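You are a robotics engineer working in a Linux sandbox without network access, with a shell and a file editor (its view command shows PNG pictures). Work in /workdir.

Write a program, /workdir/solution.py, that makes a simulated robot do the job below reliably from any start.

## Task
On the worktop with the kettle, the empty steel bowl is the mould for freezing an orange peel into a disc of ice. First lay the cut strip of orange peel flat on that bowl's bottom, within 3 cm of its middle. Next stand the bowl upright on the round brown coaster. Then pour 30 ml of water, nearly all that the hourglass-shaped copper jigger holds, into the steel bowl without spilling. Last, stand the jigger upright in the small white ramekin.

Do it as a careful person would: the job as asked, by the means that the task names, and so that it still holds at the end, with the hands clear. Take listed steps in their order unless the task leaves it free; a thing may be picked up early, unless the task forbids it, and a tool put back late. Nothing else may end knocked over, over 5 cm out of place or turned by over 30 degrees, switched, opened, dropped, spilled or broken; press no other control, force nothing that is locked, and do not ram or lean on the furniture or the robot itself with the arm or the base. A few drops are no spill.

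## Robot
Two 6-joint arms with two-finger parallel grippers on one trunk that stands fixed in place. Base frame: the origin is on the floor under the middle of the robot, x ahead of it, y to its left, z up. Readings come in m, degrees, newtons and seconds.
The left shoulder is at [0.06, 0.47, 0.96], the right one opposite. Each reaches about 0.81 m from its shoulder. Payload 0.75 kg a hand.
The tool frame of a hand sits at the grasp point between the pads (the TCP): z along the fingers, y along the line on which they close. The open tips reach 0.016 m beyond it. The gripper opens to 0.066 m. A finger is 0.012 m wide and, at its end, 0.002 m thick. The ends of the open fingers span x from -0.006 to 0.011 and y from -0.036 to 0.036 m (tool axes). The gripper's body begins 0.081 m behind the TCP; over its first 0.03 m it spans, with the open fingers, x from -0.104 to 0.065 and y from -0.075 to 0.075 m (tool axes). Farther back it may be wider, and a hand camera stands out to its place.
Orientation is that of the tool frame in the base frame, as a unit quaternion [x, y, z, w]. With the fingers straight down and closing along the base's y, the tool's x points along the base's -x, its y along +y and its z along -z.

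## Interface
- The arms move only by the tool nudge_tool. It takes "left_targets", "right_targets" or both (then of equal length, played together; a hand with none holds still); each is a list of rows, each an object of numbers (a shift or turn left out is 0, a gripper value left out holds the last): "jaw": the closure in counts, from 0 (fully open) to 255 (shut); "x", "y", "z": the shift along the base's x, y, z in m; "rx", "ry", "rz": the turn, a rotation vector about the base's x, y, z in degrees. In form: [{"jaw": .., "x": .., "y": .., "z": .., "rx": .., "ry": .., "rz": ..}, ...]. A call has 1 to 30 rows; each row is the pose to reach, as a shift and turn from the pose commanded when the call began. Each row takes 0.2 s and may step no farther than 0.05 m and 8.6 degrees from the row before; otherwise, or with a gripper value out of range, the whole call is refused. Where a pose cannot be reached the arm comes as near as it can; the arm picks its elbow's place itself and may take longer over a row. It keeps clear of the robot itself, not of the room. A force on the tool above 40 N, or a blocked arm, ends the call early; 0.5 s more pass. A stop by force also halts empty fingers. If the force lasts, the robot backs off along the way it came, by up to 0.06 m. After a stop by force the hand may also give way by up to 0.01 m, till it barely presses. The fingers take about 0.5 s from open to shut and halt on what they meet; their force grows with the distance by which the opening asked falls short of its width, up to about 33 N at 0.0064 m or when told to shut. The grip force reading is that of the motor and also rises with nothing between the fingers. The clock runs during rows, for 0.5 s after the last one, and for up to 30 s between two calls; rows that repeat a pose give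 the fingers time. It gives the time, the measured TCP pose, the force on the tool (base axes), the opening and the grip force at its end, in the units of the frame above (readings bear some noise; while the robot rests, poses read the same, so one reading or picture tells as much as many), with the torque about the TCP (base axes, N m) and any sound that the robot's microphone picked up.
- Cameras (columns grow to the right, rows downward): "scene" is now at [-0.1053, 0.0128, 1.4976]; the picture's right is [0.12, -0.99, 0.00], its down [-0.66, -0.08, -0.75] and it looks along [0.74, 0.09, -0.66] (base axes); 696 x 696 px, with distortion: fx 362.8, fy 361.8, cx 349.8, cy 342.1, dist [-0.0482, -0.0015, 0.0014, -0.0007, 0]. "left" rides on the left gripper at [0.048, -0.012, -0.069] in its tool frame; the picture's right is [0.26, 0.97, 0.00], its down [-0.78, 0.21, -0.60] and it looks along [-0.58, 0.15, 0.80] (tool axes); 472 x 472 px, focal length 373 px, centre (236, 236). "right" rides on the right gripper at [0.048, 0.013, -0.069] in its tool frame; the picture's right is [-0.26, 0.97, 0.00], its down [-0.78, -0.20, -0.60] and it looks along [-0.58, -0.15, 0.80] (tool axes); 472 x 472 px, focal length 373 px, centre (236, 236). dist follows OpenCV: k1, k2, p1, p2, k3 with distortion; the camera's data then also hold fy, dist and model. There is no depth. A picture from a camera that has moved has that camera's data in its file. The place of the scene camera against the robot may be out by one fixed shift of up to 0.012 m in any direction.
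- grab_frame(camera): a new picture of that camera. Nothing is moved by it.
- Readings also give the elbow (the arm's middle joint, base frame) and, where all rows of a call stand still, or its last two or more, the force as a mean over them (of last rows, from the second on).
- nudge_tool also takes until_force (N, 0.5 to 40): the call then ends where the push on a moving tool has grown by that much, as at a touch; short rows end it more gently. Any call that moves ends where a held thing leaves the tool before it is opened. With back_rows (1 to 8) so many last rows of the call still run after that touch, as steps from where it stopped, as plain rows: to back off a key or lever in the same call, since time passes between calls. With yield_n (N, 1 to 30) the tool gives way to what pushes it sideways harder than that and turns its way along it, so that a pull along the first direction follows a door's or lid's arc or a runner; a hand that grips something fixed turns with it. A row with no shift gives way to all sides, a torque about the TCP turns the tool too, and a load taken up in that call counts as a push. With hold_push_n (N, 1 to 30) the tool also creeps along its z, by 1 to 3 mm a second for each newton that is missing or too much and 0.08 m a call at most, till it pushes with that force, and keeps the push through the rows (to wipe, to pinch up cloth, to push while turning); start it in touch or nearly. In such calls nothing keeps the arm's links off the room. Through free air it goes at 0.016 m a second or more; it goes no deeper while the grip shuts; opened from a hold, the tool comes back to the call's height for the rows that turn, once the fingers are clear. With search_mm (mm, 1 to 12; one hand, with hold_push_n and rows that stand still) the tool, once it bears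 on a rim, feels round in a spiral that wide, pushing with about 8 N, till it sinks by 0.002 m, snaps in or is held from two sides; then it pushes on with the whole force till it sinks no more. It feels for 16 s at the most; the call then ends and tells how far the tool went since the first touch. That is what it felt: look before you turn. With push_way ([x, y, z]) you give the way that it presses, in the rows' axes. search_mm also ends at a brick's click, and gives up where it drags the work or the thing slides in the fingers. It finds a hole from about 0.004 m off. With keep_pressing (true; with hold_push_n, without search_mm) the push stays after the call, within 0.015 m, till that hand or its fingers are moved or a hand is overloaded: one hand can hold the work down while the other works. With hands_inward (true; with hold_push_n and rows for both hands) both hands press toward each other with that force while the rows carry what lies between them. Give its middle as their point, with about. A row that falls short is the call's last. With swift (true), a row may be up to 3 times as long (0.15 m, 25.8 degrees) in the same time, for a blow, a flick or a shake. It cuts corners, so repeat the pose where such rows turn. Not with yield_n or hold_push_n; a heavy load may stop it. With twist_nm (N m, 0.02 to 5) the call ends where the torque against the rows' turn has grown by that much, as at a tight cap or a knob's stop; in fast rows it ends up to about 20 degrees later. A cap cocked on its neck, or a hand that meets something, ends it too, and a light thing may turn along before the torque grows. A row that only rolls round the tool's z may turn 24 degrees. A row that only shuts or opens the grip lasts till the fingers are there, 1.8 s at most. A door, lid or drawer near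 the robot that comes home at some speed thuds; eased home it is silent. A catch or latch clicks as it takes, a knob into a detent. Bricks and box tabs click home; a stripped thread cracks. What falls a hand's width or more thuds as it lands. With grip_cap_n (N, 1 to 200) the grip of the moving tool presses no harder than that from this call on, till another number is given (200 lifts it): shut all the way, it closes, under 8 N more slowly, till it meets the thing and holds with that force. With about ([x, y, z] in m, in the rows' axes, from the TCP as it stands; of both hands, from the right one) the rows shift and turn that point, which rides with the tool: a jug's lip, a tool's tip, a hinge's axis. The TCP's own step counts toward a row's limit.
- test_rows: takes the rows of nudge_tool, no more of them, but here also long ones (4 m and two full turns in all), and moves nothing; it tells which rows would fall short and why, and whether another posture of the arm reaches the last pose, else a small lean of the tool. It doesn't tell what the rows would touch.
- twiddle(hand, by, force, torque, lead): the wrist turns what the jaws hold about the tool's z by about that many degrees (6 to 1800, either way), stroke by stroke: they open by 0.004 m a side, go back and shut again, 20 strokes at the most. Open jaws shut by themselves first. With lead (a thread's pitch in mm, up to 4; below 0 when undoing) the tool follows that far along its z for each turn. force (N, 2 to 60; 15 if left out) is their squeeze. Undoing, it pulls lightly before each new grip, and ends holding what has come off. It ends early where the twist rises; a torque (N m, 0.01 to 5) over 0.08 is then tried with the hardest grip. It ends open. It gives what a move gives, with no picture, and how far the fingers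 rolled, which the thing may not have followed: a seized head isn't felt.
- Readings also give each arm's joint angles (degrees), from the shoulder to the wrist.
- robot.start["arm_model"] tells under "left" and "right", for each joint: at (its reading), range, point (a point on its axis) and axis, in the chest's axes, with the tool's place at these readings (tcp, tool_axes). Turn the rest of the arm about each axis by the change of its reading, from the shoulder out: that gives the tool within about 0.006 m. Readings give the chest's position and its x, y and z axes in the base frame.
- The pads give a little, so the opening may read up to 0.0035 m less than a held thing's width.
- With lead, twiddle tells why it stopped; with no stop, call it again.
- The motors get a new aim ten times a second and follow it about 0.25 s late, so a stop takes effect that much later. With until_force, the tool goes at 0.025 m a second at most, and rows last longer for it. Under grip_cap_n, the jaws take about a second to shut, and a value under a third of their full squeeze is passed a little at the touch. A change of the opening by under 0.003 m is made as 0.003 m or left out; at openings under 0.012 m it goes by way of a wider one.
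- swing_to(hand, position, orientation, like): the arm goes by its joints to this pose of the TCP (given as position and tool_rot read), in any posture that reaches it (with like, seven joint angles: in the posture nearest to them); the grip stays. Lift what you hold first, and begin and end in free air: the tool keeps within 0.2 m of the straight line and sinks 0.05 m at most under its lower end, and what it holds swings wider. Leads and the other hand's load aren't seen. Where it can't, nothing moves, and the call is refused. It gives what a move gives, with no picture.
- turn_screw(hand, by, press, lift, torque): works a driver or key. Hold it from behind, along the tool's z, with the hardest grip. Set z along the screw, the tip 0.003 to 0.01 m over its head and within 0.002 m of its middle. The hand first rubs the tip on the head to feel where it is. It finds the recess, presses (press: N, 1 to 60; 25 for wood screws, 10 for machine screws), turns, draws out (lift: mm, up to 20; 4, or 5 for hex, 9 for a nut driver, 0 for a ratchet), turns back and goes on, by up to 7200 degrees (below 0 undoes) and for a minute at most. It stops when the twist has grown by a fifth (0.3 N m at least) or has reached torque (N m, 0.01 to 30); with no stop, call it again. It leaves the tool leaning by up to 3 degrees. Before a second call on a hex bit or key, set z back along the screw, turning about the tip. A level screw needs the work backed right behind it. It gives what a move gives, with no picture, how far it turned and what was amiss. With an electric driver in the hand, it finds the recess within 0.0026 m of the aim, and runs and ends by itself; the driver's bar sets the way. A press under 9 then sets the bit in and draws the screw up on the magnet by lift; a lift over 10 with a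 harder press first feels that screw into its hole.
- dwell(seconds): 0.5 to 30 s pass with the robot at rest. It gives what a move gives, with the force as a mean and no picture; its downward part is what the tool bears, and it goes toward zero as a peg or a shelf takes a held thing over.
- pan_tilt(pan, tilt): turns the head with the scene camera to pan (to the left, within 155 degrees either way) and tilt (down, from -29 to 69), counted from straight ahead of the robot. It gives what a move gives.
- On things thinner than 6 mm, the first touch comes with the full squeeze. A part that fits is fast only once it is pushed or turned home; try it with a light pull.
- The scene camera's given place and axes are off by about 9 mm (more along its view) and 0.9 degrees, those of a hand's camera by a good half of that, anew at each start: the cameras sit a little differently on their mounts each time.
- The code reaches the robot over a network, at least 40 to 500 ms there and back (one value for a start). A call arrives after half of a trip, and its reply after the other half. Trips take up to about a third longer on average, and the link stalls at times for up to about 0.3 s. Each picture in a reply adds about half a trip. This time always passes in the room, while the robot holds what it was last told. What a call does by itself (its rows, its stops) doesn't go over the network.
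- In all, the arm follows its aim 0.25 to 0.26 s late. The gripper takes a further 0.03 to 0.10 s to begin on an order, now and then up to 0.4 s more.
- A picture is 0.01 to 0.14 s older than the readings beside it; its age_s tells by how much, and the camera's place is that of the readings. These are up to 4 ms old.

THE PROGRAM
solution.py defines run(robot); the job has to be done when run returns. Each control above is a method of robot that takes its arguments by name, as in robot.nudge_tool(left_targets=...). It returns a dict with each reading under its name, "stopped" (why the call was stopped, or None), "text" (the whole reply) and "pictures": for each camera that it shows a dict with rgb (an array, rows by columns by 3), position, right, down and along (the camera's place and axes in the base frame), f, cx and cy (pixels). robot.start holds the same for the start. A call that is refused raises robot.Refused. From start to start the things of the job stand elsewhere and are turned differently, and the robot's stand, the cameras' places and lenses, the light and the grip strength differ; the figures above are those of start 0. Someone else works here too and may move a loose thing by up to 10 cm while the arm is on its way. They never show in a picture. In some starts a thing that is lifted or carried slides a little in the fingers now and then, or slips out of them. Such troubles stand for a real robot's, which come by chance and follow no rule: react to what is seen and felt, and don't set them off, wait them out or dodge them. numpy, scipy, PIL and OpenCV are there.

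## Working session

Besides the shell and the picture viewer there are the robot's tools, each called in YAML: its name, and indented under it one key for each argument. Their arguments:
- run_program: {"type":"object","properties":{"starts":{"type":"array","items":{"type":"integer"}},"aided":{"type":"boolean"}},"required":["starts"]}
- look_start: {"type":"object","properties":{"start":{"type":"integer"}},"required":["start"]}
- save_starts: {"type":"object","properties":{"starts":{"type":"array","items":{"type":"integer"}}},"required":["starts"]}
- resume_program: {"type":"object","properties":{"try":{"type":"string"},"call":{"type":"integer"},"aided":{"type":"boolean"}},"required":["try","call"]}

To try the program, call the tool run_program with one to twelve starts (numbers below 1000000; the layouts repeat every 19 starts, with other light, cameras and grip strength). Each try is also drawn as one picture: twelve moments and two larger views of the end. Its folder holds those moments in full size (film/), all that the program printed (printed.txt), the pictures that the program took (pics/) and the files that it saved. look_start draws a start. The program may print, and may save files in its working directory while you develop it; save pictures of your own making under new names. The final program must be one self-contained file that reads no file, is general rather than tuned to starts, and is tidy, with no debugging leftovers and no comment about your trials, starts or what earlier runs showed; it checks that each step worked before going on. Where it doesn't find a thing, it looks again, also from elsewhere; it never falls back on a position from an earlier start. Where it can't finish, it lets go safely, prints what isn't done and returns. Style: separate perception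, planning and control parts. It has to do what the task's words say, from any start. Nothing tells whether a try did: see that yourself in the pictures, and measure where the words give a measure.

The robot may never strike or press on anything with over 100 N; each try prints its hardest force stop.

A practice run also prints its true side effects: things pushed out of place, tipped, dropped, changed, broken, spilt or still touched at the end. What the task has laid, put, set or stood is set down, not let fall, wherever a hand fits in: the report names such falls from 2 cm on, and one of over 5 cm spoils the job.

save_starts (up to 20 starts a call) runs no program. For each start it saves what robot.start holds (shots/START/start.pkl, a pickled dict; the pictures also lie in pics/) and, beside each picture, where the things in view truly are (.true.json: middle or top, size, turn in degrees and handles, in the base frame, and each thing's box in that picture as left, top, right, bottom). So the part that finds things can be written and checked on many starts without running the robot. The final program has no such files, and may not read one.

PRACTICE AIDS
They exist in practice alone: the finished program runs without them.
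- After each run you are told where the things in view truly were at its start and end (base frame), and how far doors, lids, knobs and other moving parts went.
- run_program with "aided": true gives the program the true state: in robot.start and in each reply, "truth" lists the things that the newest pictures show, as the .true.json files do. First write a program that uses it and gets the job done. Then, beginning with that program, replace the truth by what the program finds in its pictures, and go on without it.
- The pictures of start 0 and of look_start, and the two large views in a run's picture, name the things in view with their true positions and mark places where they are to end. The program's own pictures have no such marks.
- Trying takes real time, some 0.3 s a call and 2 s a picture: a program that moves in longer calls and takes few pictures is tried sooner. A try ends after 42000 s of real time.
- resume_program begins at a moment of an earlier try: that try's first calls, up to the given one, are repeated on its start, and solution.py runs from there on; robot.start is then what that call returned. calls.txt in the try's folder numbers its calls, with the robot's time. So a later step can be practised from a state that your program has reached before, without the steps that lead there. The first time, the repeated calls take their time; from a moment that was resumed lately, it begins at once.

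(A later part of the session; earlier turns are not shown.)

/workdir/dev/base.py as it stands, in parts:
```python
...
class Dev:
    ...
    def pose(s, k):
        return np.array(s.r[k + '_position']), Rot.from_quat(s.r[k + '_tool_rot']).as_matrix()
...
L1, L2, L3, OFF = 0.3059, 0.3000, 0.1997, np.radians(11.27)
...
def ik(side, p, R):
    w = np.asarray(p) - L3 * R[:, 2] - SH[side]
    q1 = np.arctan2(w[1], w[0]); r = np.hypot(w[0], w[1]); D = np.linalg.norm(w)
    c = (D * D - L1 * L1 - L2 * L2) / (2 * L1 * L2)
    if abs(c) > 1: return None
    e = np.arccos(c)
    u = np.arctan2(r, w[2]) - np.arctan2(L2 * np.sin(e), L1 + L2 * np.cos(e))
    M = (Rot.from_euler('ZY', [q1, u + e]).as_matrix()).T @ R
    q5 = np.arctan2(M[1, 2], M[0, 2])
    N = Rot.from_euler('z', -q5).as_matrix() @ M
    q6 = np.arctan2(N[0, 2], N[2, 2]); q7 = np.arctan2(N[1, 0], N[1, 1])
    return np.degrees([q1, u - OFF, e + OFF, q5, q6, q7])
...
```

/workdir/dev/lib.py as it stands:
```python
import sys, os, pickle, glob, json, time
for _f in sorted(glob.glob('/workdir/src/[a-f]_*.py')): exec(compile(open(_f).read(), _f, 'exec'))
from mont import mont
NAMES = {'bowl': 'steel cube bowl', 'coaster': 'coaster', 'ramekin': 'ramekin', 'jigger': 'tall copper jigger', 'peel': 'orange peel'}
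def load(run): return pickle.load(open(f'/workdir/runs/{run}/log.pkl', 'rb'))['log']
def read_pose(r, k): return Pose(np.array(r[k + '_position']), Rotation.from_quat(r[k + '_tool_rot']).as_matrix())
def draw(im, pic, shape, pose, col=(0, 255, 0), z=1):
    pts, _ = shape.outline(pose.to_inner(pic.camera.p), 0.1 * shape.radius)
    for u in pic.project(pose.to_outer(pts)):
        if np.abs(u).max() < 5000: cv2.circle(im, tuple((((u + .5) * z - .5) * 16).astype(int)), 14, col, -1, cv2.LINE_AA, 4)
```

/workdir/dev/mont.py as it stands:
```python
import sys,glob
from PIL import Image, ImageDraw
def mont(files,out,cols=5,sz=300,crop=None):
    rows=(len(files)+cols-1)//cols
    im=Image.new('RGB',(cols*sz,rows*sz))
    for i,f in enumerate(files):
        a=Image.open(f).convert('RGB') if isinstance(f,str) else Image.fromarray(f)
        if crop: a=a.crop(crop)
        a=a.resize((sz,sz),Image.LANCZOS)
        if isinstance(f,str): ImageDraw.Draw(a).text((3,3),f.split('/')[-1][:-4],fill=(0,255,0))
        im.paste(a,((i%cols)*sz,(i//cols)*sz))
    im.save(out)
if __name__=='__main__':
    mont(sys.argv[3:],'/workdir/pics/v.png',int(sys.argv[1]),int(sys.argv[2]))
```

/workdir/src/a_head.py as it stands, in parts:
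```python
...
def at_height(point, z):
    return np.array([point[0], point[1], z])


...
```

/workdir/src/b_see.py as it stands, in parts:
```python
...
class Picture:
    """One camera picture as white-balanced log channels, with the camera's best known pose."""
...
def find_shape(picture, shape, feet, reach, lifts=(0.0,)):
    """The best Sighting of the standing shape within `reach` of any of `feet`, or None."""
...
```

View /workdir/pics/v.png

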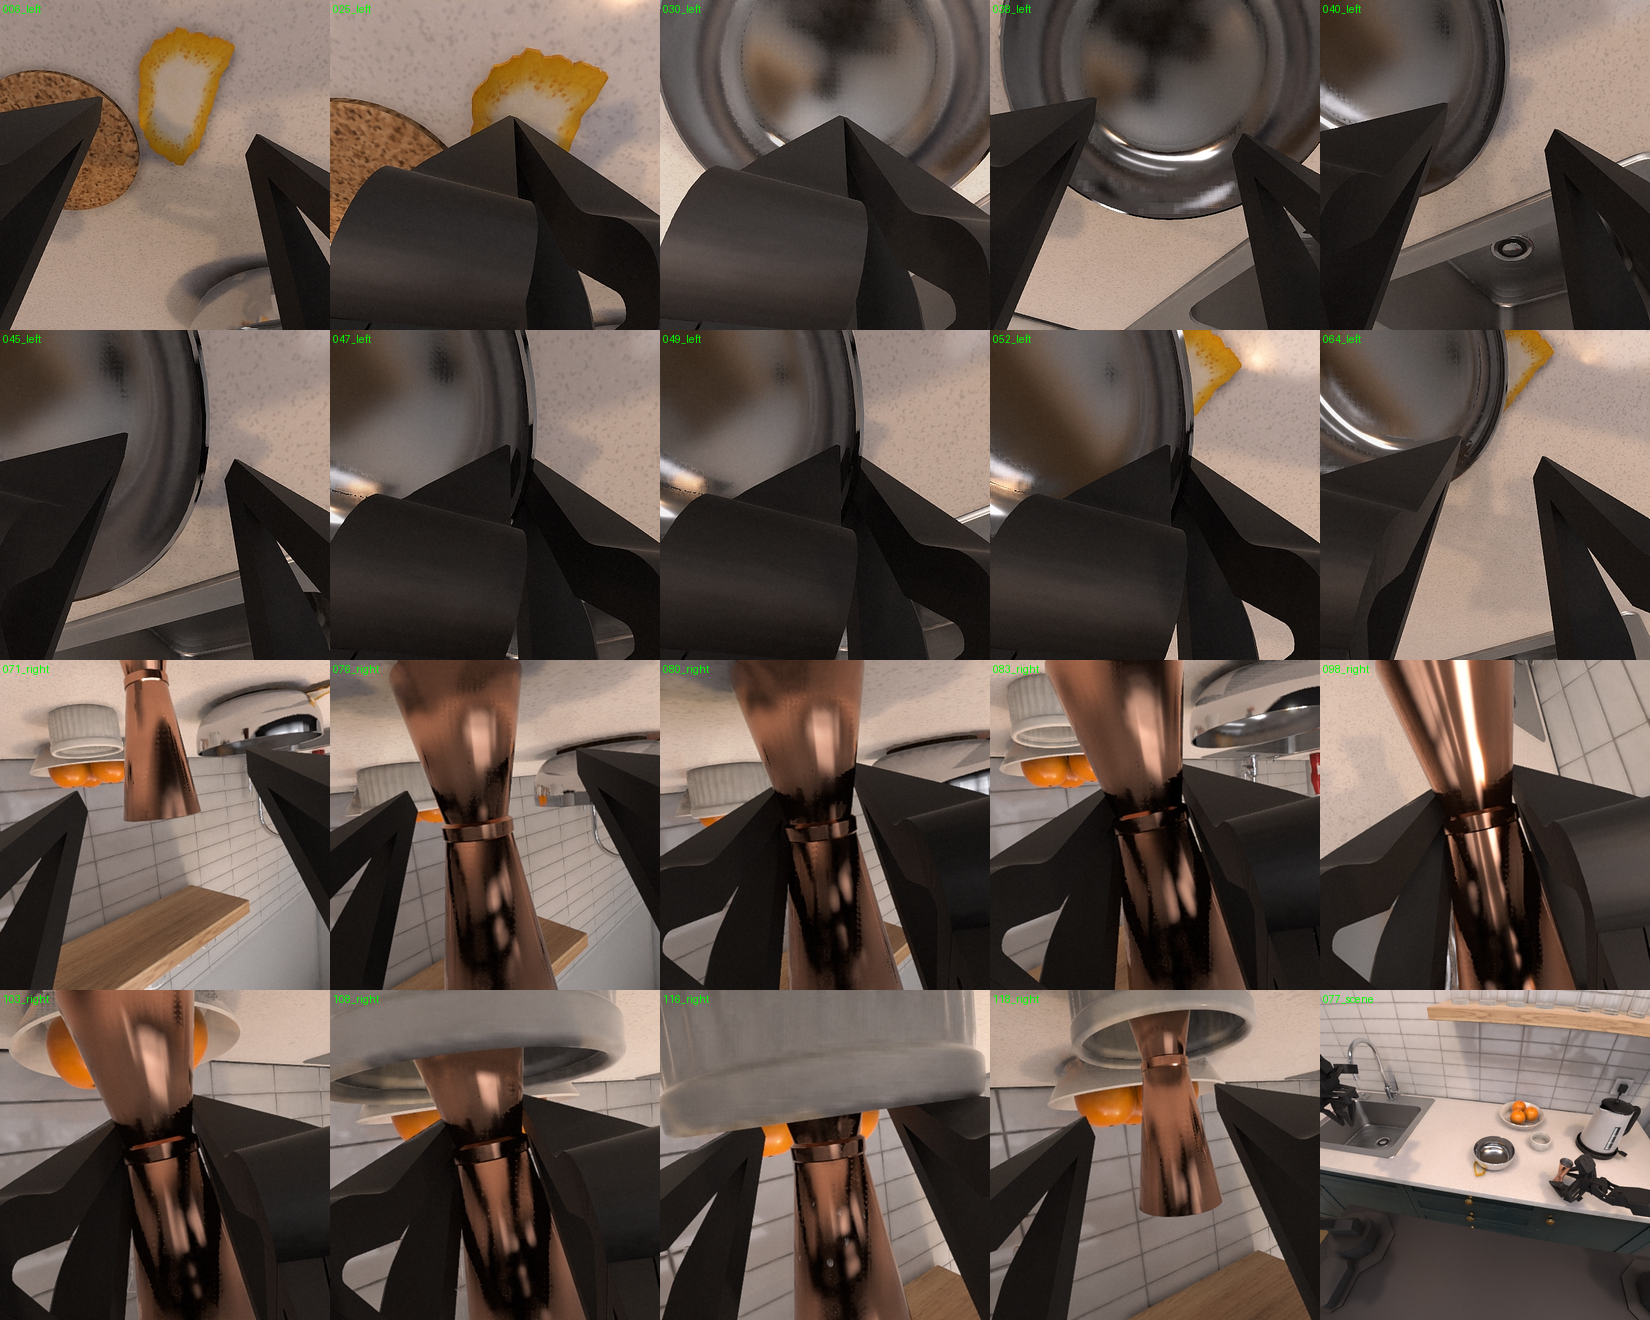

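```bash
cd /workdir/dev && cat > m2.py <<'E'
from lib import *
exec(open('base.py').read().split('class Dev')[0]); exec('L1, L2'+open('base.py').read().split('L1, L2',1)[1])
np.set_printoptions(linewidth=200,suppress=True)
for run in ('003_start0','003_start12','003_start14','005_start12','006_start15','006_start18'):
    L=[l for l in load(run) if l['tag']=='move']
    for r,k in enumerate(('left','right')):
        Q=np.array([ik(k,*read_pose(l['r'],k)) for l in L]); C=np.array([ik(k,*l['cmd'][k]) for l in L])
        dq=np.diff(Q,axis=0); lag=(C-Q)[1:]; mv=(np.abs(np.diff(C,axis=0)).max(1)>0.05)&(np.abs(lag).max(1)<6)
        if mv.sum()<5: continue
        f=lambda a:'%5.2f±%.2f'%(np.median(a),a.std()) if len(a) else '    -     '
        print(run,k[0],' | '.join(f(lag[mv&(dq[:,j]>0.5),j])+' '+f(lag[mv&(dq[:,j]<-0.5),j]) for j in range(6)))
        J=np.array([l['r'][k+'_joint angles'] for l in L])[:,[0,1,3,4,5,6]]*([-1,1,1,-1,1,-1] if k=='left' else 1)
        if run=='005_start12': print(np.median(Q-J,axis=0).round(2),np.median(np.abs(Q-J),axis=0).round(2))
E
python3 m2.py; cd /workdir; python3 - <<'E'
import pickle
d=pickle.load(open('shots/0/start.pkl','rb')); print(d.keys()); print(d['arm_model']['right']); print({k:v for k,v in d['pictures']['scene'].items() if k!='rgb'})
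E
```

```text
dict_keys(['stopped', 'text', 'time', 'left_position', 'left_tool_rot', 'left_ft_force', 'left_wrist_torque', 'left_width', 'left_gripper_force', 'left_joint angles', 'left_elbow', 'right_position', 'right_tool_rot', 'right_ft_force', 'right_wrist_torque', 'right_width', 'right_gripper_force', 'right_joint angles', 'right_elbow', 'chest position', 'chest axes', 'head pan, tilt', 'pictures', 'arm_model'])
{'at': [-0.14, -19.18, 0.0, 90.8, 0.06, 108.95, -0.19], 'range': [[-175.0, 175.0], [-104.0, 70.0], [0.0, 0.0], [2.0, 178.0], [-175.0, 175.0], [-105.0, 126.0], [-175.0, 175.0]], 'point': [[0.06, -0.47, -0.048], [0.06, -0.47, 0.0], [0.06, -0.47, 0.0], [0.0177, -0.4699, 0.3029], [0.2075, -0.4704, 0.366], [0.3024, -0.4706, 0.3975], [0.3013, -0.4705, 0.2928]], 'axis': [[0.0, 0.0, 1.0], [0.0024, 1.0, 0.0], [0.0, 0.0, 0.0], [0.0024, 1.0, 0.0], [0.949, -0.0023, 0.3153], [0.0021, 1.0, 0.0009], [-0.01, 0.001, -1.0]], 'slides': [False, False, False, False, False, False, False], 'tcp': [0.3005, -0.4704, 0.1978], 'tool_axes': [[-1.0, -0.0004, 0.0092], [-0.0004, 1.0, 0.001], [-0.0092, 0.001, -1.0]]}
{'position': array([-0.1053,  0.0128,  1.4976]), 'right': array([ 0.1245, -0.9922,  0.    ]), 'down': array([-0.6579, -0.0826, -0.7486]), 'along': array([ 0.7428,  0.0932, -0.663 ]), 'f': 362.8, 'cx': 349.8, 'cy': 342.1, 'fy': 361.8, 'dist': array([-0.0482, -0.0015,  0.0014, -0.0007,  0.    ]), 'model': 'radial', 'age_s': 0.032}Traceback (most recent call last):
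  File "/workdir/dev/m2.py", line 7, in <module>
    Q=np.array([ik(k,*read_pose(l['r'],k)) for l in L]); C=np.array([ik(k,*l['cmd'][k]) for l in L])
                                                           ~~~~~~~~^^^^^^^^^^^^^^^^^^^^^^^^^^^^^^^^^
ValueError: setting an array element with a sequence. The requested array has an inhomogeneous shape after 1 dimensions. The detected shape was (24,) + inhomogeneous part.
```

```bash
cd /workdir/dev && sed -i 's/if abs(c) > 1: return None/c = np.clip(c, -1, 1)/' base.py && python3 m2.py
```

```text
003_start12 l -0.52±0.31 -0.52±0.27 |  0.79±0.31 -0.99±0.45 |  0.59±0.57 -1.19±0.46 |  0.25±0.35  0.73±0.00 |  0.21±0.58  0.04±0.39 | -0.18±0.33 -0.27±0.12
005_start12 l -0.16±0.52  0.30±0.00 |  1.23±0.27 -0.76±0.80 | -0.67±0.64 -1.80±0.38 | -0.73±0.11 -0.09±0.99 |  0.68±0.45  0.22±0.36 | -0.28±0.51 -0.19±0.22
[ 0.01 -0.05  0.07 -0.02 -0.07 -0.03] [0.04 0.05 0.07 0.05 0.07 0.04]
005_start12 r -0.10±0.14 -0.13±0.01 |  0.95±0.14 -1.09±0.39 |  3.41±1.65  3.00±0.00 | -0.31±0.26  2.66±1.83 | -4.97±0.11 -5.53±1.95 | -2.62±1.31  0.13±0.30
[-0.03 -0.05  0.06  0.04 -0.03  0.06] [0.04 0.05 0.06 0.05 0.06 0.08]
006_start15 r -0.08±0.14 -0.39±0.05 |  0.13±0.14 -1.60±0.18 | -0.04±0.10 -0.82±0.37 |  0.55±0.00  0.28±0.47 |  0.55±0.41 -0.36±0.34 | -0.47±0.18 -0.06±0.38
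006_start18 r  0.01±0.07 -0.37±0.15 |  0.51±0.13 -1.64±0.22 | -0.02±0.17 -0.97±0.41 |  0.64±0.00 -0.27±0.37 |  0.62±0.50 -0.53±0.34 | -0.10±0.18  0.17±0.44
```

```bash
cd /workdir/dev && cat > w1.py <<'E'
from lib import *
out=[]
for run in ('006_start12','006_start15','006_start18'):
    L=[l for l in load(run) if l['pics']]
    for l in L[:2]:
        k,data=list(l['pics'].items())[0]; pic=Picture(data); t=l['truth'][NAMES['jigger']]
        foot=at_height(t['centre'],TOP); sh=SHAPES['jigger']
        r=find_shape(pic,sh,[foot],0.04,(-.02,-.01,0,.01,.02)); print(r and (r[1].round(2),round(r[0].quality,2),r[0].share,(r[0].pose.p-foot).round(3)))
        im=pic.rgb.copy()
        if r: draw(im,pic,sh,r[0].pose)
        out.append(im)
    k,data=list(L[-1]['pics'].items())[0]; out.append(data['rgb'])
mont(out,'/workdir/pics/v.png',3,440)
E
python3 w1.py
```

```text
(np.float64(0.22), 0.55, np.float64(1.0), array([-0.002,  0.006, -0.011]))
(np.float64(0.38), 0.73, np.float64(1.0), array([-0.001,  0.006, -0.007]))
(np.float64(0.15), 0.52, np.float64(1.0), array([ 0.006, -0.004, -0.018]))
(np.float64(0.33), 0.74, np.float64(1.0), array([ 0.009, -0.004, -0.015]))
(np.float64(0.12), 0.5, np.float64(1.0), array([-0.01, -0.  , -0.01]))
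(np.float64(0.26), 0.55, np.float64(1.0), array([-0.009,  0.002, -0.012]))
```

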